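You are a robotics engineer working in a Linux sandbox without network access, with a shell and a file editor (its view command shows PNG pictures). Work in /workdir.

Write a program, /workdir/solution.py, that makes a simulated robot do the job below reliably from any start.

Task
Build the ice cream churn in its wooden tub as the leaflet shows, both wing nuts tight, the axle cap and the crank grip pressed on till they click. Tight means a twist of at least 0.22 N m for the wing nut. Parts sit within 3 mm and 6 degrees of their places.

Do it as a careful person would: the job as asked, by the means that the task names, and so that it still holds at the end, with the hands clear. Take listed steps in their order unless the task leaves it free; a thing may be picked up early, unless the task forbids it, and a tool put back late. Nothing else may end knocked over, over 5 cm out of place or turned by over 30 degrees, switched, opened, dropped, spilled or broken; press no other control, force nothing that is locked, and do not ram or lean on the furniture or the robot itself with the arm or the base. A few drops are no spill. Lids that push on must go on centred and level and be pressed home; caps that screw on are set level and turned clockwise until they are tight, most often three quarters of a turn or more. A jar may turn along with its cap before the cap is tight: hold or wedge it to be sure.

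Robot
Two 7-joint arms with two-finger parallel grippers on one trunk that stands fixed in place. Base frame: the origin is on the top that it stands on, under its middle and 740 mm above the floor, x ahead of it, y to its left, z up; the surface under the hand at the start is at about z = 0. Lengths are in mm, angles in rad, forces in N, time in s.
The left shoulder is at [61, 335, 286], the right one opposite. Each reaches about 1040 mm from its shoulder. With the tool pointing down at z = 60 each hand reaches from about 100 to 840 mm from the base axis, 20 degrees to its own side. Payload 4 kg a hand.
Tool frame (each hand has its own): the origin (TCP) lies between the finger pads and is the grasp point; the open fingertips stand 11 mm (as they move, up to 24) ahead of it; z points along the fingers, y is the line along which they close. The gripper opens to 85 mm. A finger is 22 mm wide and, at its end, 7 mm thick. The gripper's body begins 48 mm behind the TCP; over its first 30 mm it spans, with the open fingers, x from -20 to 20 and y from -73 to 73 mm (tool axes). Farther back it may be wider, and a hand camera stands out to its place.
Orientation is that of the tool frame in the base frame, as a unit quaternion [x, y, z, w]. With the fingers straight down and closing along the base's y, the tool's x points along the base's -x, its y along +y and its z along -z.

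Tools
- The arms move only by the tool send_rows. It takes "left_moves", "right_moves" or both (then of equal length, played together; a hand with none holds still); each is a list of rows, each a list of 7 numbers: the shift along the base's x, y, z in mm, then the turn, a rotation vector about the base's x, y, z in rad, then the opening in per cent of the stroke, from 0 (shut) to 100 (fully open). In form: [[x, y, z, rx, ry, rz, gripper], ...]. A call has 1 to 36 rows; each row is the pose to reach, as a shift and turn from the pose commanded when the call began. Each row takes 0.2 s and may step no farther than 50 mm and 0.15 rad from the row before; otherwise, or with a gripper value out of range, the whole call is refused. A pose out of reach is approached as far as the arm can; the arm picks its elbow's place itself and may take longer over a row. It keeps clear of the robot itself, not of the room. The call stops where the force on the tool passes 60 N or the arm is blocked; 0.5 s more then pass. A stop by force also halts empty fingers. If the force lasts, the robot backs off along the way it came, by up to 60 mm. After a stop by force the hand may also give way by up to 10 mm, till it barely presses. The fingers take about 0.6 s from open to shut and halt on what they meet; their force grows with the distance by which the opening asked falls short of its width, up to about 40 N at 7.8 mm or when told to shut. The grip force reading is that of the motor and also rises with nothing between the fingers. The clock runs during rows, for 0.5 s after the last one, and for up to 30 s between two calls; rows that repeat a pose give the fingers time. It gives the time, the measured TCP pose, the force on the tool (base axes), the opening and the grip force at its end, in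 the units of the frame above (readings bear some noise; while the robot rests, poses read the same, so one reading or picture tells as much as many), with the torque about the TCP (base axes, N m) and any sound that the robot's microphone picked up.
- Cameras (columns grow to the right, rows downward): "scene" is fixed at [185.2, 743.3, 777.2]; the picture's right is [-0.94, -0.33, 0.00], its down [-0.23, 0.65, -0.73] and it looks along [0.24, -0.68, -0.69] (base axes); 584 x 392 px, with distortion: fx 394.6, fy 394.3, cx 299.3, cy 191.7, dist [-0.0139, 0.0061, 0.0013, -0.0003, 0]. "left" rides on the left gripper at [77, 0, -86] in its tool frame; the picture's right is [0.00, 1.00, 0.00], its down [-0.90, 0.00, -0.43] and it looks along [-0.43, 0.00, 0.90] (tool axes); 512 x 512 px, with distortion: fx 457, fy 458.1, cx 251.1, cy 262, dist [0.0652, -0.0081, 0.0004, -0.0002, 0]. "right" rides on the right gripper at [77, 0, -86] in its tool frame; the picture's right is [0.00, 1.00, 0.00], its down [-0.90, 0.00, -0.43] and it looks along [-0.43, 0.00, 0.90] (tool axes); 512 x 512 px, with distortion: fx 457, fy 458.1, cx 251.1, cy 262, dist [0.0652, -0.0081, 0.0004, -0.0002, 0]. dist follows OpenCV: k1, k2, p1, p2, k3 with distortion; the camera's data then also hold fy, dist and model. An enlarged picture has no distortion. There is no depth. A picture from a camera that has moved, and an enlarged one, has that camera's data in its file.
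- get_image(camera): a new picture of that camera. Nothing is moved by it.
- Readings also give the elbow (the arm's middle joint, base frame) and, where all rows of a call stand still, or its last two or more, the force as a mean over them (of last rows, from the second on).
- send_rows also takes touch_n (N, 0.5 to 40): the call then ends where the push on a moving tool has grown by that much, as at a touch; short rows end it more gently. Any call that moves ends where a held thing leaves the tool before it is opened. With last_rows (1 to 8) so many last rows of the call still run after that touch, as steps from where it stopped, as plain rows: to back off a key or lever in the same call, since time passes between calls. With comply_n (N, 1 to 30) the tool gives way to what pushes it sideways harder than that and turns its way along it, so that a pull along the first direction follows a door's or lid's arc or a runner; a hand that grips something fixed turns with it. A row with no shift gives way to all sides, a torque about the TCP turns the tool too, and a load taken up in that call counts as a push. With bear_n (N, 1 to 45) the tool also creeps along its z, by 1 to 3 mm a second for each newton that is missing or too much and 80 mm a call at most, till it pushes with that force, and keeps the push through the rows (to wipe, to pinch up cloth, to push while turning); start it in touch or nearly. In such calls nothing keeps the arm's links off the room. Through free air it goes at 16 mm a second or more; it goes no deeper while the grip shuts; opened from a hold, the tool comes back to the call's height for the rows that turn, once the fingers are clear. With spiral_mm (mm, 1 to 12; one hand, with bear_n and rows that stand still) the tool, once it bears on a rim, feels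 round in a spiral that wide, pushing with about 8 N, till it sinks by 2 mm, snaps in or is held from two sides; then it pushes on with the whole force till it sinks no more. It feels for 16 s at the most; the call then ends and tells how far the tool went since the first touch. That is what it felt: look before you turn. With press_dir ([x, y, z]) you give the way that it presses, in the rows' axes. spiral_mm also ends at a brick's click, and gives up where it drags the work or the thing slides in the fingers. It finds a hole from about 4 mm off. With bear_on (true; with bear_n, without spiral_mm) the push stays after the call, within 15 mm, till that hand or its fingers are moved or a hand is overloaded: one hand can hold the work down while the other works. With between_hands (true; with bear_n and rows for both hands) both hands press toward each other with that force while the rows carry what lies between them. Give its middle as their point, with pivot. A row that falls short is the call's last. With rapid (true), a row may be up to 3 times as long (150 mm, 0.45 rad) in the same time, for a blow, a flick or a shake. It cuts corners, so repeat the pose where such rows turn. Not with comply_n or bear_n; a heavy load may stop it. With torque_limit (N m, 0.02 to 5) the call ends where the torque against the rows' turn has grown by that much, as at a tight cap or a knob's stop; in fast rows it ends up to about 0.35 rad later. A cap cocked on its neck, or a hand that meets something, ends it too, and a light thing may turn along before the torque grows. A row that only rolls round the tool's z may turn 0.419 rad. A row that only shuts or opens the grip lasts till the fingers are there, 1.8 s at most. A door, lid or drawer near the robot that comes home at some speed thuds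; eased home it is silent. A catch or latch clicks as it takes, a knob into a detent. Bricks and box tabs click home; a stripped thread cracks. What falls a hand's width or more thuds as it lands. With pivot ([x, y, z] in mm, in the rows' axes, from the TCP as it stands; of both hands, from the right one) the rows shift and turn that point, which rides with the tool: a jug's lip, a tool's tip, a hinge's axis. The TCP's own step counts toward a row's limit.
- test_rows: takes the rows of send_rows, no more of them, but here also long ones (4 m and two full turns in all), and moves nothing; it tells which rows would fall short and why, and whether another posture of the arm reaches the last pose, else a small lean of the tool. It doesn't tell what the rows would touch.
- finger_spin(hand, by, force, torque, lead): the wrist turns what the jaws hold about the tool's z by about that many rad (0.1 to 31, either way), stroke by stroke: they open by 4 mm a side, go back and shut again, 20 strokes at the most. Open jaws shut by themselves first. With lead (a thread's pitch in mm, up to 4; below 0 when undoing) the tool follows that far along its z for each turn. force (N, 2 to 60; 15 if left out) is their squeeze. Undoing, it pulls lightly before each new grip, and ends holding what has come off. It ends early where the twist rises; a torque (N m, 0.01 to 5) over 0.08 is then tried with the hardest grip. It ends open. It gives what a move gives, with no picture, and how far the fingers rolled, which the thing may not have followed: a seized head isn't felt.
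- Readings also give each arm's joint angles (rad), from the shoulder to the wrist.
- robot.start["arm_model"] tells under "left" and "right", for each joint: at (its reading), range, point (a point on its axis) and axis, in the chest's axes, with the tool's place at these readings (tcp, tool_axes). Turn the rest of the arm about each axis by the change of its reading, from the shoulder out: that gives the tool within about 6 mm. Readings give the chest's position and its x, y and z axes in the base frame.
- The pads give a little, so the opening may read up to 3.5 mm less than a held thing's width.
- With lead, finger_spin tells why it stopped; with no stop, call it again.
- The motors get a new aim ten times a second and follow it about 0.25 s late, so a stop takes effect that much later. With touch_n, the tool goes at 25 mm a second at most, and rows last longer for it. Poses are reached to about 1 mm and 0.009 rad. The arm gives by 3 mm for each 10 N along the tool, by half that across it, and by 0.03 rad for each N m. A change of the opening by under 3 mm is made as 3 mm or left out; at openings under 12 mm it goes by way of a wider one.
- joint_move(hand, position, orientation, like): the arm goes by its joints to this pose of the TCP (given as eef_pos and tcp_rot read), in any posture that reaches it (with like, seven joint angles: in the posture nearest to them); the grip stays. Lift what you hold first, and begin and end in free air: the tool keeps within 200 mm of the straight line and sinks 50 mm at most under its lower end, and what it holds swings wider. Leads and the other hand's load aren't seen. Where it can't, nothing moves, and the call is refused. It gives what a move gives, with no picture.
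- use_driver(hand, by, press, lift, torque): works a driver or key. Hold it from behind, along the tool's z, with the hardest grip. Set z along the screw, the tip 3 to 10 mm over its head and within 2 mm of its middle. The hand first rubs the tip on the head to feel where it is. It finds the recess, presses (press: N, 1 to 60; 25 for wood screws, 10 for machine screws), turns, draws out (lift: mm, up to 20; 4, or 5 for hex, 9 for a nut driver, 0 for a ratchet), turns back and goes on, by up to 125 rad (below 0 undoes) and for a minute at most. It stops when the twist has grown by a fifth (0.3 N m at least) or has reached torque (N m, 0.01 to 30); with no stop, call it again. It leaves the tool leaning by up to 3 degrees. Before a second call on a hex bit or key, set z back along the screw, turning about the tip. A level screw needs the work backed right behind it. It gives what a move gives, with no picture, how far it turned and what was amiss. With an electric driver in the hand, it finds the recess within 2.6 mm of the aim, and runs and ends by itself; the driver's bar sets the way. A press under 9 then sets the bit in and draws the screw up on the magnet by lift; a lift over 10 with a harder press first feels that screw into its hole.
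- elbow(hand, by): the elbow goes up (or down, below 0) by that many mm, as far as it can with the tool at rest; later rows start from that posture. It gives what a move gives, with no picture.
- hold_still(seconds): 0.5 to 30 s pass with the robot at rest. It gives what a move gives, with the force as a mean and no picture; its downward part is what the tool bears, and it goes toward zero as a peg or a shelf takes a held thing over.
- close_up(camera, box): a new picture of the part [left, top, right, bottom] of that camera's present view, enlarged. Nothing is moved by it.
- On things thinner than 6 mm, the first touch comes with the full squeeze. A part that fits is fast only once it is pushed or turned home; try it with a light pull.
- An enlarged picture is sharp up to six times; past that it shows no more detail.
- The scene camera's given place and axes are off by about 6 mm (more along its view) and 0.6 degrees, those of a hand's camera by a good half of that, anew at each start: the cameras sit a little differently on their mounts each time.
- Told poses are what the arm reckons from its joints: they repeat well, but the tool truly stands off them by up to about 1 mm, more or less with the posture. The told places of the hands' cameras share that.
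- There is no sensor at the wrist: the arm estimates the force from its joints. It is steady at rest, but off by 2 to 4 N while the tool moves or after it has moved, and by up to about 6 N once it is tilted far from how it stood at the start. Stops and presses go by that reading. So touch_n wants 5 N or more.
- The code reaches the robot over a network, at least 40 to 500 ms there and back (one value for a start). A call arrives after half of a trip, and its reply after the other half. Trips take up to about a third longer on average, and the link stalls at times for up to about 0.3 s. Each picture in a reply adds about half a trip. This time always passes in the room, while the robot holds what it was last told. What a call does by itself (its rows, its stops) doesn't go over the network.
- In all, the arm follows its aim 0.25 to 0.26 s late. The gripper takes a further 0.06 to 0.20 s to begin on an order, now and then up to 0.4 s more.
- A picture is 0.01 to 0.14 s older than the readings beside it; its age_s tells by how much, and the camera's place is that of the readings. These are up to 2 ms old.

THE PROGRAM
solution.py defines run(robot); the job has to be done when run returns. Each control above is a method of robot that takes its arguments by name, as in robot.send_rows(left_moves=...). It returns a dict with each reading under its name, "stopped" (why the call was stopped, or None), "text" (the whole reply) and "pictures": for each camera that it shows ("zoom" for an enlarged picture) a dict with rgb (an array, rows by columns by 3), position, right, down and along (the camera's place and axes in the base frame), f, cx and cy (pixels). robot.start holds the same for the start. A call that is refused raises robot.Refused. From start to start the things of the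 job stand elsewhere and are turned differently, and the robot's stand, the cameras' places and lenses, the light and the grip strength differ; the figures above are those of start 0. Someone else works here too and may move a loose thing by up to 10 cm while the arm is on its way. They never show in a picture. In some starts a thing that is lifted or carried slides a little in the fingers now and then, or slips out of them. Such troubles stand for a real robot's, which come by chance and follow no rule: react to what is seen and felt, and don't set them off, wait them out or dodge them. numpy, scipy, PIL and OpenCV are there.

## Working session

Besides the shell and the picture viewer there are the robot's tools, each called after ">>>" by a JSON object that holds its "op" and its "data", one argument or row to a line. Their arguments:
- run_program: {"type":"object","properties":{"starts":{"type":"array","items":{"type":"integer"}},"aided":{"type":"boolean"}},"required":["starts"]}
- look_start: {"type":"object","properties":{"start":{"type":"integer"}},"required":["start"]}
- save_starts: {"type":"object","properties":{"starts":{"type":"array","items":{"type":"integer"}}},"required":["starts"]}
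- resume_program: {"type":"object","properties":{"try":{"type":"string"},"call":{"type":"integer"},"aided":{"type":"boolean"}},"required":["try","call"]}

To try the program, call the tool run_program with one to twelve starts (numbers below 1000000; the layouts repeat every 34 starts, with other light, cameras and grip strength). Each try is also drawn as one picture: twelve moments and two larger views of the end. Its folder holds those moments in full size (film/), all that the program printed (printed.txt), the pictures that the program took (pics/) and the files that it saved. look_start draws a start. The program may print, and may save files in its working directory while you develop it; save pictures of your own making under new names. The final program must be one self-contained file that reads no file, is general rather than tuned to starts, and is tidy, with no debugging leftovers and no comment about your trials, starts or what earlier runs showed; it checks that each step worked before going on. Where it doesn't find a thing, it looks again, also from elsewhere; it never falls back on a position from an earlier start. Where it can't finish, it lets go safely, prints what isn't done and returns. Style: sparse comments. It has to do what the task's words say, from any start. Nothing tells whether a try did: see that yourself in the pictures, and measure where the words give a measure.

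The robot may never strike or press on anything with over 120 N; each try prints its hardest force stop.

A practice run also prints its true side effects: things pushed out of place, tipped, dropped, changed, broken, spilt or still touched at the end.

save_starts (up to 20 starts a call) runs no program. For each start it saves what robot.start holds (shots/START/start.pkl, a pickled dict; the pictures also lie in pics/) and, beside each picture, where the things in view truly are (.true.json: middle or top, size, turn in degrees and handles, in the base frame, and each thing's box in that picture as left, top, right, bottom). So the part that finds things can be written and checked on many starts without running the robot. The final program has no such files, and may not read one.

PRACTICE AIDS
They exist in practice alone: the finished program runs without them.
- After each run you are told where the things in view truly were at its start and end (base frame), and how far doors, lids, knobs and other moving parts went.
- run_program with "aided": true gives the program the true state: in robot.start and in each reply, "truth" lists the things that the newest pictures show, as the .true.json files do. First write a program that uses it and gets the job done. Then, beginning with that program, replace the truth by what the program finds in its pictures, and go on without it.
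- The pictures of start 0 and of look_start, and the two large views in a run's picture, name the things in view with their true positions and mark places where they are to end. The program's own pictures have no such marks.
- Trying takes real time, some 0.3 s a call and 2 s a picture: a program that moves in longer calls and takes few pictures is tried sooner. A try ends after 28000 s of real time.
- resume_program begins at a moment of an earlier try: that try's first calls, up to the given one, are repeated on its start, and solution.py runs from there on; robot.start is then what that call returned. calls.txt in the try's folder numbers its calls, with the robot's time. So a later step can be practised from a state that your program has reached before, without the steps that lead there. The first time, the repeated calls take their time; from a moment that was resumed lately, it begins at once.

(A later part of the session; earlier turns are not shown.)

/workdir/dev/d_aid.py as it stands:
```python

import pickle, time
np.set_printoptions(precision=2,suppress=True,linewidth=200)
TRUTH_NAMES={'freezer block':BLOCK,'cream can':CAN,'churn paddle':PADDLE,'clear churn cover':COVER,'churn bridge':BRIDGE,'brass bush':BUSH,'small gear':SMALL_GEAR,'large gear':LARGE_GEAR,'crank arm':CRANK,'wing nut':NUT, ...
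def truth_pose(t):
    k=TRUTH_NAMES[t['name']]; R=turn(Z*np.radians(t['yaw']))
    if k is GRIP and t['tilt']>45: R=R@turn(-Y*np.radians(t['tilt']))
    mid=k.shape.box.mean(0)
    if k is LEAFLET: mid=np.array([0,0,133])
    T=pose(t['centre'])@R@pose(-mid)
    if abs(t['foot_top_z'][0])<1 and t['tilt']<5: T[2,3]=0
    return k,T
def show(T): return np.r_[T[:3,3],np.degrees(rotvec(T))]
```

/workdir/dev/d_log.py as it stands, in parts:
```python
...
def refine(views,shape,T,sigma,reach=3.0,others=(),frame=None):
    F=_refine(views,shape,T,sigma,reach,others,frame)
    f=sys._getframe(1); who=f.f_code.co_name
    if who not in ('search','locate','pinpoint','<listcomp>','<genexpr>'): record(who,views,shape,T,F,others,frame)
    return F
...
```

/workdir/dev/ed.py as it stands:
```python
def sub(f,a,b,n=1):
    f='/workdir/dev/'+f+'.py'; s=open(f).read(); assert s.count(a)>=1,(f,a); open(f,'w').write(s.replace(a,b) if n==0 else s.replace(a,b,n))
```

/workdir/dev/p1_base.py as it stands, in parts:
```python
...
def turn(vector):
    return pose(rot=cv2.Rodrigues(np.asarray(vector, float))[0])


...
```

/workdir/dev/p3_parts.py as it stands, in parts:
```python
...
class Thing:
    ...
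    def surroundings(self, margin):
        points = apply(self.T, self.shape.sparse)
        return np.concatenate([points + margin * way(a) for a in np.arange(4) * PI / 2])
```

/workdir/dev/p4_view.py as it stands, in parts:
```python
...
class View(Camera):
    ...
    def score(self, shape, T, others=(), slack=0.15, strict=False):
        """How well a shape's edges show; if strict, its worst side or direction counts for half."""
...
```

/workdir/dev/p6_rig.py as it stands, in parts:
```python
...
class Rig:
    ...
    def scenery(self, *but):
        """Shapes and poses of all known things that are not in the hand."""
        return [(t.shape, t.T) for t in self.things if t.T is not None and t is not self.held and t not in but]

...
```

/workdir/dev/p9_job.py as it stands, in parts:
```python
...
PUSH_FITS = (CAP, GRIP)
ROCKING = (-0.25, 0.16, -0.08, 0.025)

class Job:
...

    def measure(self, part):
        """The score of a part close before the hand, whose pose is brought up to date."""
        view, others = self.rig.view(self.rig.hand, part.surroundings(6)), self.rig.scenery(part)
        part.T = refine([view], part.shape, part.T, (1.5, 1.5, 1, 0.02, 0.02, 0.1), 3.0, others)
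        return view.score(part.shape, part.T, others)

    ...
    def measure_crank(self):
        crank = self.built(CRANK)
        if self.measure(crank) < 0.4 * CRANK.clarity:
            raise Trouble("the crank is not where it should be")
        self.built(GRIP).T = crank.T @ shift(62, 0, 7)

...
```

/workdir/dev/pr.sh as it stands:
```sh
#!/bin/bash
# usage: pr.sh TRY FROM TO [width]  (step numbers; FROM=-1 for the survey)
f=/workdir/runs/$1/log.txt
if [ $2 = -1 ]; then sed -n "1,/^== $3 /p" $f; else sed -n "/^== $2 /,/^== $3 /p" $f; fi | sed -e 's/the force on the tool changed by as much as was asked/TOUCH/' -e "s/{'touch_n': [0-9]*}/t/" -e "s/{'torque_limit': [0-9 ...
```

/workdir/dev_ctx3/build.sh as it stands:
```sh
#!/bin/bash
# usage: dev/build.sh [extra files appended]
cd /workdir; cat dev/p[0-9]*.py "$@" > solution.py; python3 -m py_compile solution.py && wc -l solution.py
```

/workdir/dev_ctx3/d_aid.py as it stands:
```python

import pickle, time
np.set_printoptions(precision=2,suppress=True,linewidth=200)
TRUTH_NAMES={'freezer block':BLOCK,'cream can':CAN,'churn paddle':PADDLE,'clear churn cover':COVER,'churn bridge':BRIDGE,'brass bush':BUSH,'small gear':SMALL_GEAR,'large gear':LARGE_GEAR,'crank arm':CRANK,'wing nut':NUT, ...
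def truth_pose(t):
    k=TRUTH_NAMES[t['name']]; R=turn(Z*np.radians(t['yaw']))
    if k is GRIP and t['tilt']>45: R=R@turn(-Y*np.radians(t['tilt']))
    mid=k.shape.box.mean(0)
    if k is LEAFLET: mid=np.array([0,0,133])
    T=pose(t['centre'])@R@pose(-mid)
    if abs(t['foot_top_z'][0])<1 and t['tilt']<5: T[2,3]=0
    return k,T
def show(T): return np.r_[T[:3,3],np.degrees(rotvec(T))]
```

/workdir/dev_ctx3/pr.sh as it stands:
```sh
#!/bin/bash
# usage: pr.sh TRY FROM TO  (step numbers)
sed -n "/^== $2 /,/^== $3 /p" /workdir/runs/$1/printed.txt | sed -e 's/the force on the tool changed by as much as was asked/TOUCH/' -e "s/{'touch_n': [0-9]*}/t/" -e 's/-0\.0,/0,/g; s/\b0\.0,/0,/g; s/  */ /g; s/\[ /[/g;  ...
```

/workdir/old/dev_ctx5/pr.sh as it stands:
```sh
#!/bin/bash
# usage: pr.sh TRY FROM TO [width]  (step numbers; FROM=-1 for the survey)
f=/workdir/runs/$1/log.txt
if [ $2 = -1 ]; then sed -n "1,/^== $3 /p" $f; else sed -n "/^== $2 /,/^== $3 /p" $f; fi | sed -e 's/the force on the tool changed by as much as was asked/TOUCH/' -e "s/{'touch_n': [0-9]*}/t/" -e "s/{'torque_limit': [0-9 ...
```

```bash
cd /workdir; bash dev/pr.sh 029_start5 14 20 170 | grep -v "back_off\|lift_clear\|hover\|TROUBLE" | head -70
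```

```text
== 14 crank
 [1] track_churn bridge d=[0.8 0.4 0 0 0 0] sc=0.82>0.89/93 at [551.5 5.2 160 0 0 179.9] true-est=[-0.5 -0.2 -0.5] yaw=180.0 tilt=0
 [2] measure crank d=[-0.5 -0.6 -0.5 0.2 0.7 1.4] sc=0.66>0.85/207 at [503.4 5.4 191.5 0.2 0.7 2.2] true-est=[0.5 -0.4 -0.2] yaw=2.0 tilt=2
1138 #708 crank_stroke r [4.5,-1.0,-30.6,0.0] t tcp=[563.7 8.4 241.4] F=[-1.0,0.3,2.5] w=43.2 
1139 #709 crank_stroke r [0,0,0,0.0] tcp=[563.6 8.4 241.4] F=[-1.0,0.4,2.5] w=30.0 
1142 #710 crank_stroke r [-21.6,-49.5,0,0.0] t tcp=[541.3 -41.2 241.3] F=[0.2,0.5,1.3] w=30.0 
 [3] measure crank d=[-0.6 -0.3 -0.1 0.1 0 1.2] sc=0.25>0.32/267 at [502.8 5.1 191.5 0.1 0 -48.7] true-est=[2.4 2.2 -0.4] yaw=-41.0 tilt=2
 [4] measure_tub tub d=[0.8 -0.9 0 0 0 0] sc=0.82>0.87/184 at [550.5 5.1 0 0 0 179.9] true-est=[-0.5 -0.1 -0.1] yaw=180.0 tilt=0
 [5] track_churn bridge d=[-1.2 1 0 0 0 0] sc=0.62>0.85/155 at [551.1 5.3 160 0 0 180] true-est=[-0.1 -0.3 -0.5] yaw=180.0 tilt=0
 [6] measure crank d=[-0.2 -0.2 0 0.1 0 0.8] sc=0.32>0.30/251 at [502.2 5 191.5 0.2 0.1 -47.9] true-est=[2.7 2.1 -0.4] yaw=-41.0 tilt=2
 [7] measure_tub tub d=[1.3 -0.7 0 0 0 -0.1] sc=0.77>0.84/200 at [550.6 5.5 0 0 0 179.9] true-est=[-0.6 -0.5 -0.1] yaw=180.0 tilt=0
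 [8] track_churn bridge d=[-1 0.6 0 0 0 0.1] sc=0.78>0.85/155 at [551.4 5.3 160 0 0 -180] true-est=[-0.4 -0.3 -0.5] yaw=180.0 tilt=0
 [9] measure crank d=[-0.1 -0.1 0 0.1 0.1 0.2] sc=0.29>0.29/251 at [502.4 4.9 191.5 0.3 0.3 -47.7] true-est=[2.3 2.1 -0.3] yaw=-41.0 tilt=2
 [10] measure_tub tub d=[1 -0.9 0 0 0 -0.1] sc=0.78>0.84/197 at [550.7 5.2 0 0 0 179.9] true-est=[-0.7 -0.2 -0.1] yaw=180.0 tilt=0
 [11] track_churn bridge d=[-1.3 1.1 0 0 0 0.1] sc=0.45>0.78/146 at [551.1 5.5 160 0 0 -180] true-est=[-0.1 -0.5 -0.5] yaw=180.0 tilt=0
 [12] measure crank d=[1 0 0.1 0.1 0.4 -0.8] sc=0.08>0.14/195 at [503.2 5.1 191.6 0.2 0.7 -48.4] true-est=[1.7 2.2 -0.3] yaw=-41.0 tilt=2
 [13] measure_tub tub d=[1.2 -1 0 0 0 -0.1] sc=0.75>0.84/198 at [550.6 5.3 0 0 0 179.9] true-est=[-0.6 -0.3 -0.1] yaw=180.0 tilt=0
 [14] track_churn bridge d=[-1.1 0.7 0 0 0 0.1] sc=0.74>0.84/156 at [551.3 5.2 160 0 0 -180] true-est=[-0.3 -0.2 -0.5] yaw=180.0 tilt=0
 [15] measure crank d=[-1 0 0 0.2 0 0.6] sc=0.23>0.31/252 at [502.4 4.8 191.6 0.4 0.8 -47.9] true-est=[2.4 2.4 -0.2] yaw=-41.0 tilt=2
 [16] measure_tub tub d=[1 -0.6 0 0 0 -0.1] sc=0.81>0.85/202 at [550.5 5.3 0 0 0 179.9] true-est=[-0.5 -0.3 -0.1] yaw=180.0 tilt=0
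 [17] track_churn bridge d=[-0.9 0.5 0 0 0 0.1] sc=0.81>0.85/148 at [551.4 5 160 0 0 180] true-est=[-0.4 0 -0.5] yaw=180.0 tilt=0
 [18] measure crank d=[-0.1 0 0 0.2 0.1 -0.2] sc=0.33>0.33/251 at [502.4 4.6 191.7 0.5 0.9 -48.1] true-est=[2.5 2.7 -0.2] yaw=-41.0 tilt=2
 [19] measure_tub tub d=[0.8 -0.4 0 0 0 -0.1] sc=0.83>0.85/195 at [550.4 5.4 0 0 0 179.9] true-est=[-0.4 -0.4 -0.1] yaw=180.0 tilt=0
 [20] track_churn bridge d=[-0.9 0.7 0 0 0 0.1] sc=0.73>0.84/154 at [551.3 5.3 159.9 0 0 180] true-est=[-0.3 -0.3 -0.4] yaw=180.0 tilt=0
 [21] measure crank d=[-0.1 0 0.1 0.1 0.1 0.2] sc=0.38>0.37/211 at [502.3 5 191.6 0.6 1.1 -47.9] true-est=[2.5 2.3 0] yaw=-41.0 tilt=2
1243 #768 crank_stroke r [-0.7,0.8,-29.7,-0.0] t tcp=[543.7 -40.9 241] F=[-0.8,-0.2,1.5] w=43.2 
1244 #769 crank_stroke r [0,0,0,0.0] tcp=[543.8 -40.7 241] F=[0.4,-0.3,1.0] w=30.5 
1248 #770 crank_stroke r [-51.9,-15.0,0,0.0] t tcp=[491.8 -56.2 240.7] F=[1.9,-1.6,0.6] w=30.5 
 [22] measure crank d=[0.1 0 0 -0.1 -0.1 1.1] sc=0.30>0.33/264 at [502.4 5.1 191.7 0 -0.2 -98.7] true-est=[1.7 -0.4 -0.7] yaw=-93.0 tilt=2
 [23] track_churn bridge d=[-0.4 0 0 0 0 0] sc=0.65>0.65/68 at [550.8 5.4 159.9 0 0 180] true-est=[0.2 -0.4 -0.4] yaw=180.0 tilt=0
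 [24] measure crank d=[-0.5 0.2 0.4 0.3 0.1 6] sc=0.34>0.85/187 at [502 5.3 191.9 0.2 0.1 -92.8] true-est=[-0.7 -0.2 -0.8] yaw=-93.0 tilt=2
1257 #778 crank_stroke r [6.1,-0.8,-30.0,0.0] t tcp=[499.5 -57 242.5] F=[-1.7,-0.5,1.8] w=43.2 
1258 #779 crank_stroke r [0,0,0,0.0] tcp=[499.5 -57 242.8] F=[-1.7,-0.6,1.9] w=30.5 
1262 #780 crank_stroke r [-47.6,25.8,0,0.0] t tcp=[451.7 -31 242.8] F=[0.7,-3.3,-0.1] w=30.5 
 [25] measure crank d=[0.6 0.2 -0.3 -0.2 -0.4 4.5] sc=0.32>0.69/260 at [502.5 5.5 191.6 0.4 -0.4 -139.7] true-est=[0.1 -0.1 -0.5] yaw=-139.0 tilt=2
 [26] track_churn bridge d=[-0.7 0.5 0 0 0 0.2] sc=0.73>0.75/50 at [550.1 5.8 159.9 0 0 -179.8] true-est=[0.9 -0.8 -0.3] yaw=180.0 tilt=0
 [27] measure crank d=[-0.7 0 0.6 0.2 0.5 -0.6] sc=0.44>0.89/167 at [502.6 5.9 191.8 -0.1 0.1 -140.1] true-est=[-0.6 -0.4 -0.7] yaw=-139.0 tilt=2
1271 #788 crank_stroke r [1.2,0.4,-29.7,-0.0] t tcp=[456.5 -34.5 242.4] F=[0.5,-0.6,2.2] w=43.2 
1272 #789 crank_stroke r [0,0,0,0.0] tcp=[456.4 -34.5 242.3] F=[0.5,-0.6,2.1] w=30.5 
1280 #790 crank_stroke r [-15.0,37.8,0,0.0] t tcp=[441.6 3.8 242.6] F=[-0.2,0.9,1.0] w=30.5 
 [28] measure crank d=[-0.6 -0.4 -0.2 0.1 0 -2.4] sc=0.44>0.62/226 at [502 5.5 191.6 -0.1 -0.1 179.5] true-est=[0 -0.7 0.4] yaw=180.0 tilt=2
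== 20 done
```

```bash
cd /workdir/dev; cat > /tmp/e.py <<'EOF'
from ed import sub
sub('p9_job','ROCKING = (-0.25,','ROCKING = (-0.38,')
sub('p9_job','''    def measure(self, part):
        """The score of a part close before the hand, whose pose is brought up to date."""
        view, others = self.rig.view(self.rig.hand, part.surroundings(6)), self.rig.scenery(part)
        part.T = refine([view], part.shape, part.T, (1.5, 1.5, 1, 0.02, 0.02, 0.1), 3.0, others)''',
'''    def measure(self, part, yaws=(0,)):
        """The score of a part close before the hand, whose pose is brought up to date."""
        view, others = self.rig.view(self.rig.hand, part.surroundings(6)), self.rig.scenery(part)
        T = max((part.T @ turn(Z * yaw) for yaw in yaws), key=lambda T: view.score(part.shape, T, others, slack=1.0))
        part.T = refine([view], part.shape, T, (1.5, 1.5, 1, 0.02, 0.02, 0.1), 3.0, others)''')
sub('p9_job','self.measure(crank) <','self.measure(crank, np.linspace(-0.45, 0.45, 31)) <')
EOF
PYTHONPATH=. python3 /tmp/e.py; cd ..
dev/build.sh dev/d_aid.py dev/d_log.py
```

```text
2132 solution.py
```

>>> {"op": "run_program", "data": {
  "starts": [2,3,4,7,9,10,11,13],
  "aided": true
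}}

```text
start 2: the program ran to its end; ended at 2172 s after 1264 calls; force stops 0; side effects: none; picture: runs/030_start2/film.png
truly, at the start (base frame, mm): freezer block middle [237.0, 223.0, 66.0], turned -135.0 degrees; freezer block middle [538.0, 265.0, 66.0], turned 172.0 degrees; cream can middle [488.0, 144.0, 64.0], turned 0.0 degrees; churn paddle middle [288.0, -155.0, 86.0], turned -67.0 degrees; clear churn cover middle [219.0, 359.0, 11.0], turned 178.0 degrees; churn bridge middle [511.0, -290.0, 26.0], turned -88.0 degrees; brass bush middle [354.0, 273.0, 9.0], turned 154.0 degrees; small gear middle [328.0, 372.0, 5.0], turned -15.0 degrees; large gear middle [133.0, -241.0, 11.0], turned -98.0 degrees; crank arm middle [403.0, -248.0, 15.0], turned -89.0 degrees; wing nut middle [413.0, 287.0, 9.0], turned -54.0 degrees; wing nut middle [100.0, 195.0, 9.0], turned -142.0 degrees; axle cap middle [53.0, -94.0, 8.0], turned -99.0 degrees; wooden crank grip middle [301.0, -300.0, 12.0], turned 72.0 degrees; churn tub middle [295.0, 50.0, 90.0], turned -90.0 degrees; leaflet middle [697.0, 66.0, 133.0], turned -90.0 degrees
truly, at the end (base frame, mm): freezer block middle [229.0, 50.0, 78.0], turned -90.0 degrees; freezer block middle [362.0, 50.0, 78.0], turned 89.0 degrees; cream can middle [295.0, 50.0, 76.0], turned 45.0 degrees; churn paddle middle [295.0, 50.0, 102.0], turned -29.0 degrees; clear churn cover middle [295.0, 51.0, 145.0], turned 99.0 degrees; churn bridge middle [295.0, 50.0, 185.0], turned -91.0 degrees; brass bush middle [308.0, 88.0, 179.0], turned -125.0 degrees; small gear middle [328.0, 372.0, 5.0], turned -15.0 degrees; large gear middle [133.0, -241.0, 11.0], turned -98.0 degrees; crank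 arm middle [403.0, -248.0, 15.0], turned -89.0 degrees; wing nut middle [294.0, -62.0, 179.0], turned -56.0 degrees; wing nut middle [296.0, 162.0, 179.0], turned -40.0 degrees; axle cap middle [53.0, -94.0, 8.0], turned -99.0 degrees; wooden crank grip middle [301.0, -300.0, 12.0], turned 72.0 degrees; churn tub middle [295.0, 50.0, 90.0], turned -90.0 degrees
Trouble: [556s] the wing nut left the fingers.
Trouble: [883s] the bush does not go in.
Trouble: [940s] the bush does not go in.
Trouble: [997s] the bush does not go in.
Trouble: [1081s] the bush does not go in.
Trouble: [1145s] the bush does not go in.
Trouble: [1209s] the bush does not go in.
Trouble: [1307s] the bush does not go in.
Trouble: [1311s] the bush left the fingers.
Trouble: [1418s] not found: bush.
Trouble: [1525s] not found: bush.
Trouble: [1633s] not found: bush.
Trouble: [1743s] not found: bush.
Trouble: [1851s] not found: bush.
Trouble: [1959s] not found: bush.
Trouble: [2064s] not found: bush.

start 3: the program ran to its end; ended at 1431 s after 818 calls; force stops 0; side effects: none; picture: runs/030_start3/film.png
truly, at the start (base frame, mm): freezer block middle [315.0, 423.0, 66.0], turned 112.0 degrees; freezer block middle [505.0, 266.0, 66.0], turned -130.0 degrees; cream can middle [312.0, 213.0, 64.0], turned 9.0 degrees; churn paddle middle [186.0, -354.0, 86.0], turned -88.0 degrees; clear churn cover middle [522.0, 91.0, 11.0], turned 65.0 degrees; churn bridge middle [534.0, -291.0, 26.0], turned -90.0 degrees; brass bush middle [305.0, 347.0, 9.0], turned 82.0 degrees; small gear middle [389.0, 403.0, 5.0], turned -5.0 degrees; large gear middle [322.0, -195.0, 11.0], turned -64.0 degrees; crank arm middle [376.0, -307.0, 15.0], turned -68.0 degrees; wing nut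 middle [419.0, 209.0, 9.0], turned -134.0 degrees; wing nut middle [349.0, -422.0, 9.0], turned -163.0 degrees; axle cap middle [266.0, -338.0, 8.0], turned 119.0 degrees; churn tub middle [345.0, 0.0, 90.0], turned -90.0 degrees; leaflet middle [710.0, 31.0, 133.0], turned -89.0 degrees
truly, at the end (base frame, mm): freezer block middle [279.0, 0.0, 78.0], turned 91.0 degrees; freezer block middle [411.0, 0.0, 78.0], turned -90.0 degrees; cream can middle [345.0, 0.0, 76.0], turned -37.0 degrees; churn paddle middle [346.0, 1.0, 102.0], turned 167.0 degrees; clear churn cover middle [345.0, 0.0, 145.0], turned 37.0 degrees; churn bridge middle [344.0, 0.0, 185.0], turned -90.0 degrees; brass bush middle [345.0, 1.0, 169.0], turned 31.0 degrees; small gear middle [346.0, 1.0, 183.0], turned 87.0 degrees; large gear middle [343.0, -49.0, 189.0], turned 139.0 degrees; crank arm middle [363.0, -68.0, 206.0], turned -45.0 degrees; wing nut middle [345.0, -112.0, 179.0], turned -65.0 degrees; wing nut middle [345.0, 112.0, 179.0], turned -50.0 degrees; axle cap middle [344.0, -49.0, 209.0], turned 74.0 degrees; wooden crank grip middle [388.0, -93.0, 219.0], turned -177.0 degrees
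Trouble: [147s] the freezer block left the fingers.
Trouble: [223s] the cream can left the fingers.
Trouble: [1076s] the crank grip is not where it was.
Trouble: [1291s] send_rows was refused: the rows must be a list of 1 to 36 entries.
Trouble: [1308s] send_rows was refused: the rows must be a list of 1 to 36 entries.
Trouble: [1325s] send_rows was refused: the rows must be a list of 1 to 36 entries.
Trouble: [1342s] send_rows was refused: the rows must be a list of 1 to 36 entries.
Trouble: [1359s] send_rows was refused: the rows must be a list of 1 to 36 entries.
Trouble: [1376s] send_rows was refused: the rows must be a list of 1 to 36 entries.
Trouble: [1393s] send_rows was refused: the rows must be a list of 1 to 36 entries.
Trouble: [1420s] the tub is not to be seen.
gave up at []

start 4: the program ran to its end; ended at 1436 s after 788 calls; force stops 0; side effects: none; picture: runs/030_start4/film.png
truly, at the start (base frame, mm): freezer block middle [578.0, 302.0, 66.0], turned -114.0 degrees; freezer block middle [486.0, 0.0, 66.0], turned 87.0 degrees; cream can middle [287.0, 358.0, 64.0], turned -77.0 degrees; churn paddle middle [111.0, -148.0, 86.0], turned -89.0 degrees; clear churn cover middle [413.0, 521.0, 11.0], turned -5.0 degrees; churn bridge middle [564.0, 74.0, 26.0], turned 91.0 degrees; brass bush middle [360.0, 269.0, 9.0], turned 85.0 degrees; small gear middle [694.0, 388.0, 5.0], turned -54.0 degrees; large gear middle [393.0, -200.0, 11.0], turned 19.0 degrees; crank arm middle [502.0, -218.0, 15.0], turned -61.0 degrees; wing nut middle [448.0, 283.0, 9.0], turned 177.0 degrees; wing nut middle [494.0, -74.0, 9.0], turned -117.0 degrees; axle cap middle [89.0, 25.0, 8.0], turned 126.0 degrees; wooden crank grip middle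 [273.0, -155.0, 12.0], turned -179.0 degrees; churn tub middle [345.0, 100.0, 90.0], turned -90.0 degrees; leaflet middle [711.0, 37.0, 133.0], turned -87.0 degrees
truly, at the end (base frame, mm): freezer block middle [413.0, 100.0, 78.0], turned -90.0 degrees; freezer block middle [279.0, 101.0, 78.0], turned 91.0 degrees; cream can middle [345.0, 100.0, 76.0], turned -137.0 degrees; churn paddle middle [347.0, 101.0, 102.0], turned 168.0 degrees; clear churn cover middle [346.0, 101.0, 145.0], turned -7.0 degrees; churn bridge middle [346.0, 100.0, 185.0], turned -90.0 degrees; small gear middle [348.0, 101.0, 183.0], turned 87.0 degrees; large gear middle [346.0, 51.0, 189.0], turned -132.0 degrees; crank arm middle [365.0, 31.0, 206.0], turned -46.0 degrees; wing nut middle [346.0, -11.0, 179.0], turned -157.0 degrees; wing nut middle [345.0, 213.0, 179.0], turned 59.0 degrees; axle cap middle [346.0, 51.0, 209.0], turned 140.0 degrees; wooden crank grip middle [390.0, 6.0, 219.0], turned 133.0 degrees
Trouble: [1300s] send_rows was refused: the rows must be a list of 1 to 36 entries.
Trouble: [1319s] send_rows was refused: the rows must be a list of 1 to 36 entries.
Trouble: [1338s] send_rows was refused: the rows must be a list of 1 to 36 entries.
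Trouble: [1359s] send_rows was refused: the rows must be a list of 1 to 36 entries.
Trouble: [1378s] send_rows was refused: the rows must be a list of 1 to 36 entries.
Trouble: [1398s] send_rows was refused: the rows must be a list of 1 to 36 entries.
Trouble: [1417s] send_rows was refused: the rows must be a list of 1 to 36 entries.
Trouble: [1426s] the crank does not turn.
gave up at []

start 7: the program ran to its end; ended at 148 s after 107 calls; force stops 0; side effects: none; picture: runs/030_start7/film.png
truly, at the start (base frame, mm): freezer block middle [572.0, 161.0, 66.0], turned 84.0 degrees; freezer block middle [413.0, 258.0, 66.0], turned -3.0 degrees; cream can middle [131.0, 131.0, 64.0], turned 46.0 degrees; churn paddle middle [497.0, -224.0, 86.0], turned 5.0 degrees; clear churn cover middle [393.0, 444.0, 11.0], turned -170.0 degrees; churn bridge middle [404.0, -396.0, 26.0], turned -10.0 degrees; brass bush middle [623.0, 340.0, 9.0], turned -86.0 degrees; small gear middle [186.0, 299.0, 5.0], turned 163.0 degrees; large gear middle [149.0, -81.0, 11.0], turned -83.0 degrees; crank arm middle [197.0, -366.0, 15.0], turned 80.0 degrees; wing nut middle [488.0, -76.0, 9.0], turned 35.0 degrees; wing nut middle [133.0, -211.0, 9.0], turned 8.0 degrees; axle cap middle [292.0, -215.0, 8.0], turned 3.0 degrees; wooden crank grip middle [204.0, 17.0, 12.0], turned 128.0 degrees; churn tub middle [345.0, 0.0, 90.0], turned -90.0 degrees; leaflet middle [718.0, -44.0, 133.0], turned -94.0 degrees
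truly, at the end (base frame, mm): freezer block middle [572.0, 161.0, 66.0], turned 84.0 degrees; freezer block middle [413.0, 258.0, 66.0], turned -3.0 degrees; cream can middle [131.0, 131.0, 64.0], turned 46.0 degrees; churn paddle middle [497.0, -224.0, 86.0], turned 5.0 degrees; clear churn cover middle [393.0, 444.0, 11.0], turned -170.0 degrees; churn bridge middle [404.0, -396.0, 26.0], turned -10.0 degrees; brass bush middle [623.0, 340.0, 9.0], turned -86.0 degrees; small gear middle [186.0, 299.0, 5.0], turned 163.0 degrees; large gear middle [149.0, -81.0, 11.0], turned -83.0 degrees; crank arm middle [197.0, -366.0, 15.0], turned 80.0 degrees; wing nut middle [488.0, -76.0, 9.0], turned 35.0 degrees; wing nut middle [133.0, -211.0, 9.0], turned 8.0 degrees; axle cap middle [292.0, -215.0, 8.0], turned 3.0 degrees; wooden crank grip middle [204.0, 17.0, 12.0], turned 128.0 degrees
Trouble: [140s] not found: cover.
gave up at freezer block

start 9: the program ran to its end; ended at 1666 s after 788 calls; force stops 0; side effects: none; picture: runs/030_start9/film.png
truly, at the start (base frame, mm): freezer block middle [326.0, 130.0, 66.0], turned 58.0 degrees; freezer block middle [413.0, 260.0, 66.0], turned -86.0 degrees; cream can middle [434.0, 106.0, 64.0], turned -127.0 degrees; churn paddle middle [153.0, -107.0, 86.0], turned -49.0 degrees; clear churn cover middle [661.0, 193.0, 11.0], turned -114.0 degrees; churn bridge middle [424.0, -490.0, 26.0], turned 82.0 degrees; brass bush middle [544.0, -54.0, 9.0], turned -143.0 degrees; small gear middle [224.0, 264.0, 5.0], turned -143.0 degrees; large gear middle [331.0, -320.0, 11.0], turned -6.0 degrees; crank arm middle [493.0, -177.0, 15.0], turned -104.0 degrees; wing nut middle [512.0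, 247.0, 9.0], turned -143.0 degrees; wing nut middle [352.0, -444.0, 9.0], turned 21.0 degrees; axle cap middle [279.0, 73.0, 8.0], turned 147.0 degrees; wooden crank grip middle [182.0, -376.0, 12.0], turned 36.0 degrees; churn tub middle [345.0, -100.0, 90.0], turned -90.0 degrees; leaflet middle [712.0, -135.0, 133.0], turned -89.0 degrees
truly, at the end (base frame, mm): freezer block middle [278.0, -100.0, 78.0], turned 90.0 degrees; freezer block middle [411.0, -99.0, 78.0], turned -90.0 degrees; cream can middle [345.0, -100.0, 76.0], turned -126.0 degrees; churn paddle middle [346.0, -100.0, 102.0], turned -30.0 degrees; clear churn cover middle [346.0, -100.0, 145.0], turned -126.0 degrees; churn bridge middle [304.0, -103.0, 128.0], turned -98.0 degrees; brass bush middle [544.0, -54.0, 9.0], turned -143.0 degrees; small gear middle [224.0, 264.0, 5.0], turned -143.0 degrees; large gear middle [331.0, -320.0, 11.0], turned -6.0 degrees; crank arm middle [493.0, -177.0, 15.0], turned -104.0 degrees; wing nut middle [512.0, 247.0, 9.0], turned -143.0 degrees; wing nut middle [352.0, -444.0, 9.0], turned 21.0 degrees; axle cap middle [279.0, 73.0, 8.0], turned 147.0 degrees; wooden crank grip middle [182.0, -376.0, 12.0], turned 36.0 degrees
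Trouble: [312s] the bridge left the fingers.
Trouble: [355s] the bridge left the fingers.
Trouble: [484s] not found: bridge.
Trouble: [612s] not found: bridge.
Trouble: [743s] not found: bridge.
Trouble: [873s] not found: bridge.
Trouble: [1008s] not found: bridge.
Trouble: [1137s] not found: bridge.
Trouble: [1266s] not found: bridge.
Trouble: [1396s] not found: bridge.
Trouble: [1528s] not found: bridge.
Trouble: [1657s] not found: bridge.
Trouble: [1657s] the bridge could not be built in.
gave up at bridge

start 10: the program ran to its end; ended at 1682 s after 880 calls; force stops 0; side effects: none; picture: runs/030_start10/film.png
truly, at the start (base frame, mm): freezer block middle [82.0, 200.0, 66.0], turned 83.0 degrees; freezer block middle [622.0, 342.0, 66.0], turned -105.0 degrees; churn paddle middle [164.0, -260.0, 86.0], turned -168.0 degrees; clear churn cover middle [473.0, 386.0, 11.0], turned -179.0 degrees; churn bridge middle [566.0, -343.0, 26.0], turned -91.0 degrees; small gear middle [558.0, 166.0, 5.0], turned 121.0 degrees; large gear middle [476.0, -188.0, 11.0], turned 91.0 degrees; crank arm middle [283.0, -349.0, 15.0], turned -22.0 degrees; wing nut middle [444.0, 266.0, 9.0], turned -149.0 degrees; wing nut middle [318.0, -176.0, 9.0], turned -12.0 degrees; axle cap middle [444.0, -297.0, 8.0], turned 103.0 degrees; wooden crank grip middle [504.0, 2.0, 12.0], turned 157.0 degrees; churn tub middle [345.0, 0.0, 90.0], turned -90.0 degrees; leaflet middle [710.0, 37.0, 133.0], turned -92.0 degrees
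truly, at the end (base frame, mm): freezer block middle [280.0, 1.0, 78.0], turned 89.0 degrees; freezer block middle [412.0, 0.0, 78.0], turned -90.0 degrees; cream can middle [345.0, 1.0, 76.0], turned -42.0 degrees; churn paddle middle [346.0, 2.0, 102.0], turned -13.0 degrees; clear churn cover middle [346.0, 1.0, 145.0], turned 135.0 degrees; churn bridge middle [345.0, 1.0, 185.0], turned -90.0 degrees; brass bush middle [346.0, 2.0, 169.0], turned -23.0 degrees; small gear middle [347.0, 2.0, 183.0], turned -4.0 degrees; large gear middle [344.0, -48.0, 189.0], turned -42.0 degrees; crank arm middle [363.0, -68.0, 206.0], turned -46.0 degrees; wing nut middle [345.0, -112.0, 179.0], turned -75.0 degrees; wing nut middle [346.0, 112.0, 179.0], turned 39.0 degrees; axle cap middle [345.0, -48.0, 209.0], turned 178.0 degrees; wooden crank grip middle [388.0, -94.0, 219.0], turned 121.0 degrees
Trouble: [971s] the bush does not go in.
Trouble: [1048s] the bush does not go in.
Trouble: [1125s] the bush does not go in.
Trouble: [1562s] send_rows was refused: the rows must be a list of 1 to 36 entries.
Trouble: [1585s] send_rows was refused: the rows must be a list of 1 to 36 entries.
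Trouble: [1612s] send_rows was refused: the rows must be a list of 1 to 36 entries.
Trouble: [1638s] send_rows was refused: the rows must be a list of 1 to 36 entries.
Trouble: [1670s] the tub is not to be seen.
gave up at []

start 11: the program ran to its end; ended at 2551 s after 1796 calls; force stops 0; side effects: none; picture: runs/030_start11/film.png
truly, at the start (base frame, mm): freezer block middle [467.0, 135.0, 66.0], turned -108.0 degrees; freezer block middle [466.0, 250.0, 66.0], turned 130.0 degrees; cream can middle [336.0, 262.0, 64.0], turned -64.0 degrees; churn paddle middle [321.0, -170.0, 86.0], turned -76.0 degrees; clear churn cover middle [310.0, 425.0, 11.0], turned -141.0 degrees; churn bridge middle [427.0, -128.0, 26.0], turned -92.0 degrees; brass bush middle [143.0, 326.0, 9.0], turned 16.0 degrees; small gear middle [97.0, 28.0, 5.0], turned 47.0 degrees; large gear middle [549.0, -210.0, 11.0], turned 9.0 degrees; crank arm middle [513.0, -42.0, 15.0], turned -80.0 degrees; wing nut middle [121.0, 242.0, 9.0], turned -21.0 degrees; wing nut middle [91.0, -83.0, 9.0], turned -73.0 degrees; churn tub middle [295.0, 50.0, 90.0], turned -90.0 degrees; leaflet middle [699.0, 50.0, 133.0], turned -90.0 degrees
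truly, at the end (base frame, mm): large gear middle [549.0, -210.0, 11.0], turned 9.0 degrees; crank arm middle [513.0, -42.0, 15.0], turned -80.0 degrees; axle cap middle [254.0, -373.0, 8.0], turned -148.0 degrees; wooden crank grip middle [294.0, -302.0, 12.0], turned -134.0 degrees
Trouble: [237s] something is in the way.
Trouble: [270s] something is in the way.
Trouble: [303s] something is in the way.
Trouble: [656s] the wing nut left the fingers.
Trouble: [825s] not found: wing nut.
Trouble: [1004s] not found: wing nut.
Trouble: [1179s] not found: wing nut.
Trouble: [1348s] not found: wing nut.
Trouble: [1516s] not found: wing nut.
Trouble: [1687s] not found: wing nut.
Trouble: [1858s] not found: wing nut.
Trouble: [2026s] not found: wing nut.
Trouble: [2195s] not found: wing nut.
Trouble: [2368s] not found: wing nut.
Trouble: [2538s] not found: wing nut.
Trouble: [2538s] the wing nut could not be built in.
gave up at wing nut

start 13: the program ran to its end; ended at 1536 s after 797 calls; force stops 0; side effects: none; picture: runs/030_start13/film.png
truly, at the start (base frame, mm): freezer block middle [326.0, 18.0, 66.0], turned -122.0 degrees; freezer block middle [172.0, 156.0, 66.0], turned -125.0 degrees; cream can middle [513.0, -142.0, 64.0], turned -147.0 degrees; churn paddle middle [194.0, -364.0, 86.0], turned -156.0 degrees; churn bridge middle [658.0, -345.0, 26.0], turned 124.0 degrees; brass bush middle [129.0, -68.0, 9.0], turned -15.0 degrees; large gear middle [591.0, -514.0, 11.0], turned 2.0 degrees; crank arm middle [485.0, -444.0, 15.0], turned -152.0 degrees; wing nut middle [315.0, 130.0, 9.0], turned -159.0 degrees; wing nut middle [352.0, -550.0, 9.0], turned -164.0 degrees; axle cap middle [719.0, -220.0, 8.0], turned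 -21.0 degrees; wooden crank grip middle [451.0, -340.0, 12.0], turned 128.0 degrees; leaflet middle [641.0, 47.0, 133.0], turned -45.0 degrees; churn tub middle [350.0, -216.0, 90.0], turned -45.0 degrees
truly, at the end (base frame, mm): freezer block middle [397.0, -168.0, 78.0], turned 135.0 degrees; freezer block middle [303.0, -261.0, 78.0], turned 135.0 degrees; cream can middle [351.0, -215.0, 76.0], turned -117.0 degrees; churn paddle middle [351.0, -215.0, 102.0], turned -165.0 degrees; clear churn cover middle [351.0, -216.0, 145.0], turned 54.0 degrees; churn bridge middle [351.0, -215.0, 185.0], turned -45.0 degrees; brass bush middle [351.0, -216.0, 169.0], turned 5.0 degrees; small gear middle [351.0, -215.0, 184.0], turned -166.0 degrees; large gear middle [386.0, -250.0, 189.0], turned 44.0 degrees; crank arm middle [366.0, -230.0, 206.0], turned 134.0 degrees; wing nut middle [429.0, -295.0, 179.0], turned -97.0 degrees; wing nut middle [270.0, -136.0, 179.0], turned -61.0 degrees; axle cap middle [514.0, -186.0, 8.0], turned -167.0 degrees; wooden crank grip middle [341.0, -204.0, 216.0], turned 142.0 degrees
Trouble: [278s] the paddle needs another grasp.
Trouble: [942s] the bush does not go in.
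Trouble: [1005s] the bush does not go in.
Trouble: [1071s] the bush does not go in.
Trouble: [1392s] the axle cap left the fingers.
Trouble: [1410s] the axle cap can't be taken from where it is.
Trouble: [1426s] the axle cap can't be taken from where it is.
Trouble: [1439s] the axle cap can't be taken from where it is.
Trouble: [1452s] the axle cap can't be taken from where it is.
Trouble: [1464s] the axle cap can't be taken from where it is.
Trouble: [1476s] the axle cap can't be taken from where it is.
Trouble: [1487s] the axle cap can't be taken from where it is.
Trouble: [1499s] the axle cap can't be taken from where it is.
Trouble: [1512s] the axle cap can't be taken from where it is.
Trouble: [1524s] the axle cap can't be taken from where it is.
Trouble: [1536s] the axle cap can't be taken from where it is.
```

```bash
cd /workdir; for s in 2 10 13; do bash dev/pr.sh 030_start$s 8 9 150 | grep -v "swing\|approach" | sed -n '3,26p' | cut -c1-150; echo; done
```

```text
 rel=1.07
824 #479 pick r [0,0,0,0.0] tcp=[353.7 273.5 35.9] F=[-0.9,1.6,-1.7] w=24.8 
826 #480 lift_clear r [0,0.1,30.1,0.0] t part=[353.2 273.7 30.3] F=[-0.6,-0.8,-1.7] w=24.8 
 [157] measure_hold bush d=[0 0.1 0.3 0 -0.4 0] sc=0.50>0.64/176 at [353.3 273.6 30 -0.1 0.2 -75] true-est=[0.7 -0.6 0] yaw=154.0 tilt=0
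 [158] measure_hold bush d=[0 0 0 0 -0.3 0] sc=0.68>0.70/176 at [247.6 22.1 209.6 -0.5 0 -60.4] true-est=[0.3 -0.1 0.4] yaw=168.0 tilt=0
 [159] track_churn bridge d=[-0.2 -0.1 0 0 0 -0.1] sc=0.79>0.83/307 at [294.8 50.1 160 0 0 -90.6] true-est=[0.2 -0.1 -0.5] yaw=-91.0 tilt=0
 [160] pinpoint paddle d=[0.2 0.5 0 0 0 -0.8] sc=0.27>0.53/29 at [295.7 50.2 16.5 0 0 -26.3] true-est=[0.3 -0.2 0] yaw=-31.0 tilt=0
 [161] pinpoint bridge d=[-0.4 0.2 0 0 0 0] sc=0.35>0.43/20 at [294.4 50.3 160 0 0 -90.6] true-est=[0.6 -0.3 -0.5] yaw=-91.0 tilt=0
837 #491 aim r [47.8,27.7,0.2,0.0] part=[296 50.3 209.6] F=[-1.8,0,-1.0] w=24.8 
 [162] measure_hold bush d=[0 0 0 0 -0.1 0] sc=0.68>0.69/176 at [296.1 50.3 209.6 0.2 0.2 -60.5] true-est=[-0.1 -0.3 0.4] yaw=168.0 tilt=1
839 #493 enter r [-0.3,-0.1,-17.9,0.0] t part=[295.1 50.2 191.7] F=[-0.4,1.5,-1.2] w=24.8 
841 #494 enter r [0.3,0,-8.5,0.0] t part=[295.7 50.1 183.4] F=[-1.1,1.0,-1.0] w=24.8 
842 #495 enter r [-1.4,0.1,-9.6,-0.0] t part=[294.8 50.5 174.2] F=[-1.3,0.3,-0.7] w=24.8 
844 #496 enter r [-0.1,-0.1,-8.7,0.0] t part=[294.7 50.4 168.7] F=[-2.5,-0.7,5.4] w=24.8 
845 #497 enter r [-0.1,0,5.5,-0.0] part=[294.7 50.4 168.7] F=[-1.5,1.9,-5.5] w=24.8 
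846 #498 enter r [0,0,-4.3,0.0] t part=[294.6 50.3 168.7] F=[-3.2,-0.4,2.3] w=24.8 
847 #499 enter r [0.6,0.3,5.3,0.0] part=[294.7 50.4 168.7] F=[-1.0,1.3,-7.6] w=24.8 
848 #500 enter r [0.3,0.4,-4.4,0.0] t part=[295.2 51 168.7] F=[-0.5,0.5,1.5] w=24.8 
850 #501 enter r [-1.4,-1.0,4.9,-0.0] part=[293.9 50.4 172.7] F=[-0.6,1.1,-1.8] w=24.8 
852 #502 enter r [0.1,-0.2,-7.1,0.0] t part=[293.9 49.7 168.6] F=[-1.5,0.7,-1.2] w=24.8 TOUCH 
853 #503 enter r [0.2,1.1,4.4,0.0] part=[294.3 51.5 173.3] F=[-1.1,-0.2,-2.5] w=24.8 
855 #504 enter r [0,-0.3,-7.6,0.0] t part=[293.9 50.6 168.7] F=[-0.1,0.2,-1.2] w=24.8 TOUCH 
856 #505 enter r [0.9,-1.0,4.3,0.0] part=[294.5 49.7 172.8] F=[-0.8,-0.3,-1.7] w=24.8 
858 #506 enter r [0.1,-0.1,-7.4,-0.0] t part=[294.6 49.8 168.4] F=[-0.4,-0.8,-1.1] w=24.8 TOUCH 

 rel=1.21
902 #465 pick r [0,0,0,0.0] tcp=[317.8 325.2 35.7] F=[-0.2,-1.8,0.4] w=23.2 
904 #466 lift_clear r [-0.1,0.2,29.9,0.0] t part=[317.9 325.3 31.4] F=[0.8,-0.1,-2.2] w=23.2 
 [137] measure_hold bush d=[0.2 0.1 1.7 0 -0.2 0] sc=0.06>0.75/138 at [317.8 325.4 29.7 0.2 0 -105.1] true-est=[0.2 0.6 0.3] yaw=-173.0 tilt=1
 [138] measure_hold bush d=[0 0 0.1 0 -0.1 0] sc=0.75>0.76/138 at [397 -13.1 209.9 0.4 -0.1 -105.1] true-est=[0 1.1 0.1] yaw=-173.0 tilt=1
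 [139] track_churn bridge d=[-0.3 -2.1 0 0 0 -0.3] sc=0.60>0.86/292 at [344.1 -1.3 160 0 0 -90.3] true-est=[0.9 2.3 -0.5] yaw=-90.0 tilt=0
 [140] pinpoint paddle d=[0.8 0.2 0 0 0 -0.1] sc=0.35>0.70/30 at [343.9 -0.3 16.5 0 0 -30.4] true-est=[1.1 1.3 0] yaw=150.0 tilt=0
 [141] pinpoint bridge d=[-0.1 0.3 0 0 0 0] sc=0.40>0.50/20 at [344 -1 160 0 0 -90.3] true-est=[1 2 -0.5] yaw=-90.0 tilt=0
917 #477 aim r [-52.7,12.8,0.2,-0.0] part=[343.6 0 210.1] F=[-0.8,-0.2,-0.8] w=23.2 
 [142] measure_hold bush d=[0 0 0.1 0 -0.1 0] sc=0.75>0.75/138 at [343.6 0 210 -0.3 0 -105.6] true-est=[0.4 0.9 1] yaw=-174.0 tilt=1
919 #479 enter r [0.2,-0.3,-17.9,0.0] t part=[343.9 -0.3 192.1] F=[-0.2,0,-0.5] w=23.2 
921 #480 enter r [0.1,0.1,-8.5,0.0] t part=[343.8 -0.1 183] F=[-0.6,0.6,-0.1] w=23.2 
922 #481 enter r [0.1,-0.7,-9.2,-0.0] t part=[343.7 -1 173.9] F=[-0.4,0.6,1.1] w=23.2 
924 #482 enter r [0,0,-8.6,-0.0] t part=[344.3 -0.5 168.1] F=[-1.5,-1.1,4.0] w=23.2 
926 #483 enter r [-0.1,-0.3,6.1,0.0] part=[344.3 -0.6 172.4] F=[-1.0,-0.2,-1.0] w=23.2 
928 #484 enter r [-0.2,0,-6.6,0.0] t part=[343.8 -1.2 167.6] F=[-1.0,-0.2,0.5] w=23.2 TOUCH 
930 #485 enter r [-0.6,0.5,5.4,-0.0] part=[343.4 -0.2 173.6] F=[-0.2,-1.4,-0.3] w=23.2 
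932 #486 enter r [0,-0.2,-7.8,-0.0] t part=[343.7 -0.8 168.2] F=[-0.9,-1.5,5.6] w=23.2 
934 #487 enter r [1.2,-0.4,6.0,0.0] part=[344.9 -0.7 171.4] F=[-0.3,0.1,-0.6] w=23.2 
935 #488 enter r [0.1,-0.1,-5.8,0.0] t part=[344.6 -0.7 167.9] F=[-0.9,-1.4,3.6] w=23.2 
937 #489 enter r [-0.8,-0.5,6.3,-0.0] part=[344.4 -1 168.1] F=[1.7,3.0,-7.4] w=23.2 
939 #490 enter r [-0.4,-0.2,-3.8,0.0] t part=[343.6 -2 169.2] F=[0.8,0.4,2.2] w=23.2 
940 #491 enter r [0.7,1.8,4.5,0.0] part=[344.3 0.1 172.2] F=[0.2,-0.2,-1.1] w=23.2 
942 #492 enter r [0,-0.2,-6.8,0.0] t part=[344.2 -0.3 168] F=[-2.1,-1.0,4.1] w=23.2 

 rel=1.18
872 #445 pick l [0,0,0,0.0] tcp=[129.8 -68.5 36.4] F=[0.6,-1.0,0.1] w=24.1 
875 #446 lift_clear l [0.2,-0.3,30.3,0.0] t part=[129.8 -68.2 29.9] F=[-0.6,-1.0,-0.4] w=24.1 
 [128] measure_hold bush d=[0 0 -0.1 0 -0.5 0] sc=0.66>0.69/154 at [130 -68.3 30 -0.5 -0.5 105.4] true-est=[-0.9 0.3 0] yaw=-14.0 tilt=0
 [129] measure_hold bush d=[0 0 0 0 -0.2 0] sc=0.70>0.71/154 at [368.2 -161.4 209.1 -0.6 -0.8 165.4] true-est=[-0.1 -0.5 -0.1] yaw=46.0 tilt=0
 [130] track_churn bridge d=[0 0 0 0 0 -0.1] sc=0.89>0.89/274 at [351.7 -215.5 160 0 0 -44.8] true-est=[-0.7 0.5 -0.5] yaw=-45.0 tilt=0
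 [131] pinpoint paddle d=[-1.6 0.6 0 0 0 0.3] sc=0.23>0.66/27 at [351.8 -214.5 16.5 0 0 15] true-est=[-0.8 -0.5 0] yaw=-166.0 tilt=0
 [132] pinpoint bridge d=[-0.3 0.2 0 0 0 0] sc=0.39>0.50/19 at [351.5 -215.3 160 0 0 -44.8] true-est=[-0.5 0.3 -0.5] yaw=-45.0 tilt=0
887 #455 aim l [-16.0,-52.5,0.6,-0.0] part=[351.6 -214.8 209.5] F=[0.4,-1.8,0.3] w=24.1 
 [133] measure_hold bush d=[0 0 0 0 -0.1 0] sc=0.67>0.67/154 at [351.8 -214.8 209.5 0.2 0.4 164.9] true-est=[-0.8 -0.2 0.5] yaw=46.0 tilt=1
889 #457 enter l [0,0.2,-17.9,0.0] t part=[352 -214.8 192.3] F=[0.3,-1.4,-0.2] w=24.1 
891 #458 enter l [-0.1,0.2,-8.9,-0.0] t part=[351.7 -214.3 182.8] F=[1.3,-1.1,0.1] w=24.1 
892 #459 enter l [-0.2,-1.0,-9.2,0.0] t part=[350.8 -214.8 173.8] F=[1.5,-1.5,0.7] w=24.1 
895 #460 enter l [0.3,-0.2,-8.6,0.0] t part=[351.4 -215.1 168.8] F=[-0.5,0.1,4.8] w=24.1 
896 #461 enter l [-0.1,0,5.4,-0.0] part=[351.3 -215 169] F=[-0.9,-0.4,-3.1] w=24.1 
898 #462 enter l [0,-0.1,-4.6,0.0] t part=[351.7 -216.1 170] F=[-0.4,-0.2,4.5] w=23.3 
899 #463 enter l [-0.3,-0.3,4.2,0.0] part=[351.3 -215.5 170.2] F=[0,-1.0,-0.2] w=23.3 
901 #464 enter l [-0.1,-0.2,-5.0,0.0] t part=[351.3 -215.4 168.7] F=[-1.2,-0.9,0.8] w=23.3 TOUCH 
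903 #465 enter l [0.4,1.0,4.3,-0.0] part=[352 -215 173.2] F=[-0.2,-1.1,0.4] w=23.3 
905 #466 enter l [-0.3,0.4,-7.6,0.0] t part=[351.9 -215.1 168.7] F=[0.4,-0.1,4.0] w=23.3 
906 #467 enter l [0.6,-0.8,5.5,0.0] part=[351.8 -215.1 168.6] F=[1.3,-2.1,-3.6] w=23.3 
908 #468 enter l [0.3,-0.3,-4.3,0.0] t part=[352.2 -215.3 169.9] F=[-0.1,0.5,3.5] w=23.3 
909 #469 enter l [-1.3,0.5,4.3,-0.0] part=[350 -215.4 170.2] F=[0.1,-1.6,0.2] w=23.3 
911 #470 enter l [0.2,0.1,-5.1,0.0] t part=[351 -215.6 168.4] F=[-0.6,-1.0,4.3] w=23.3 
```

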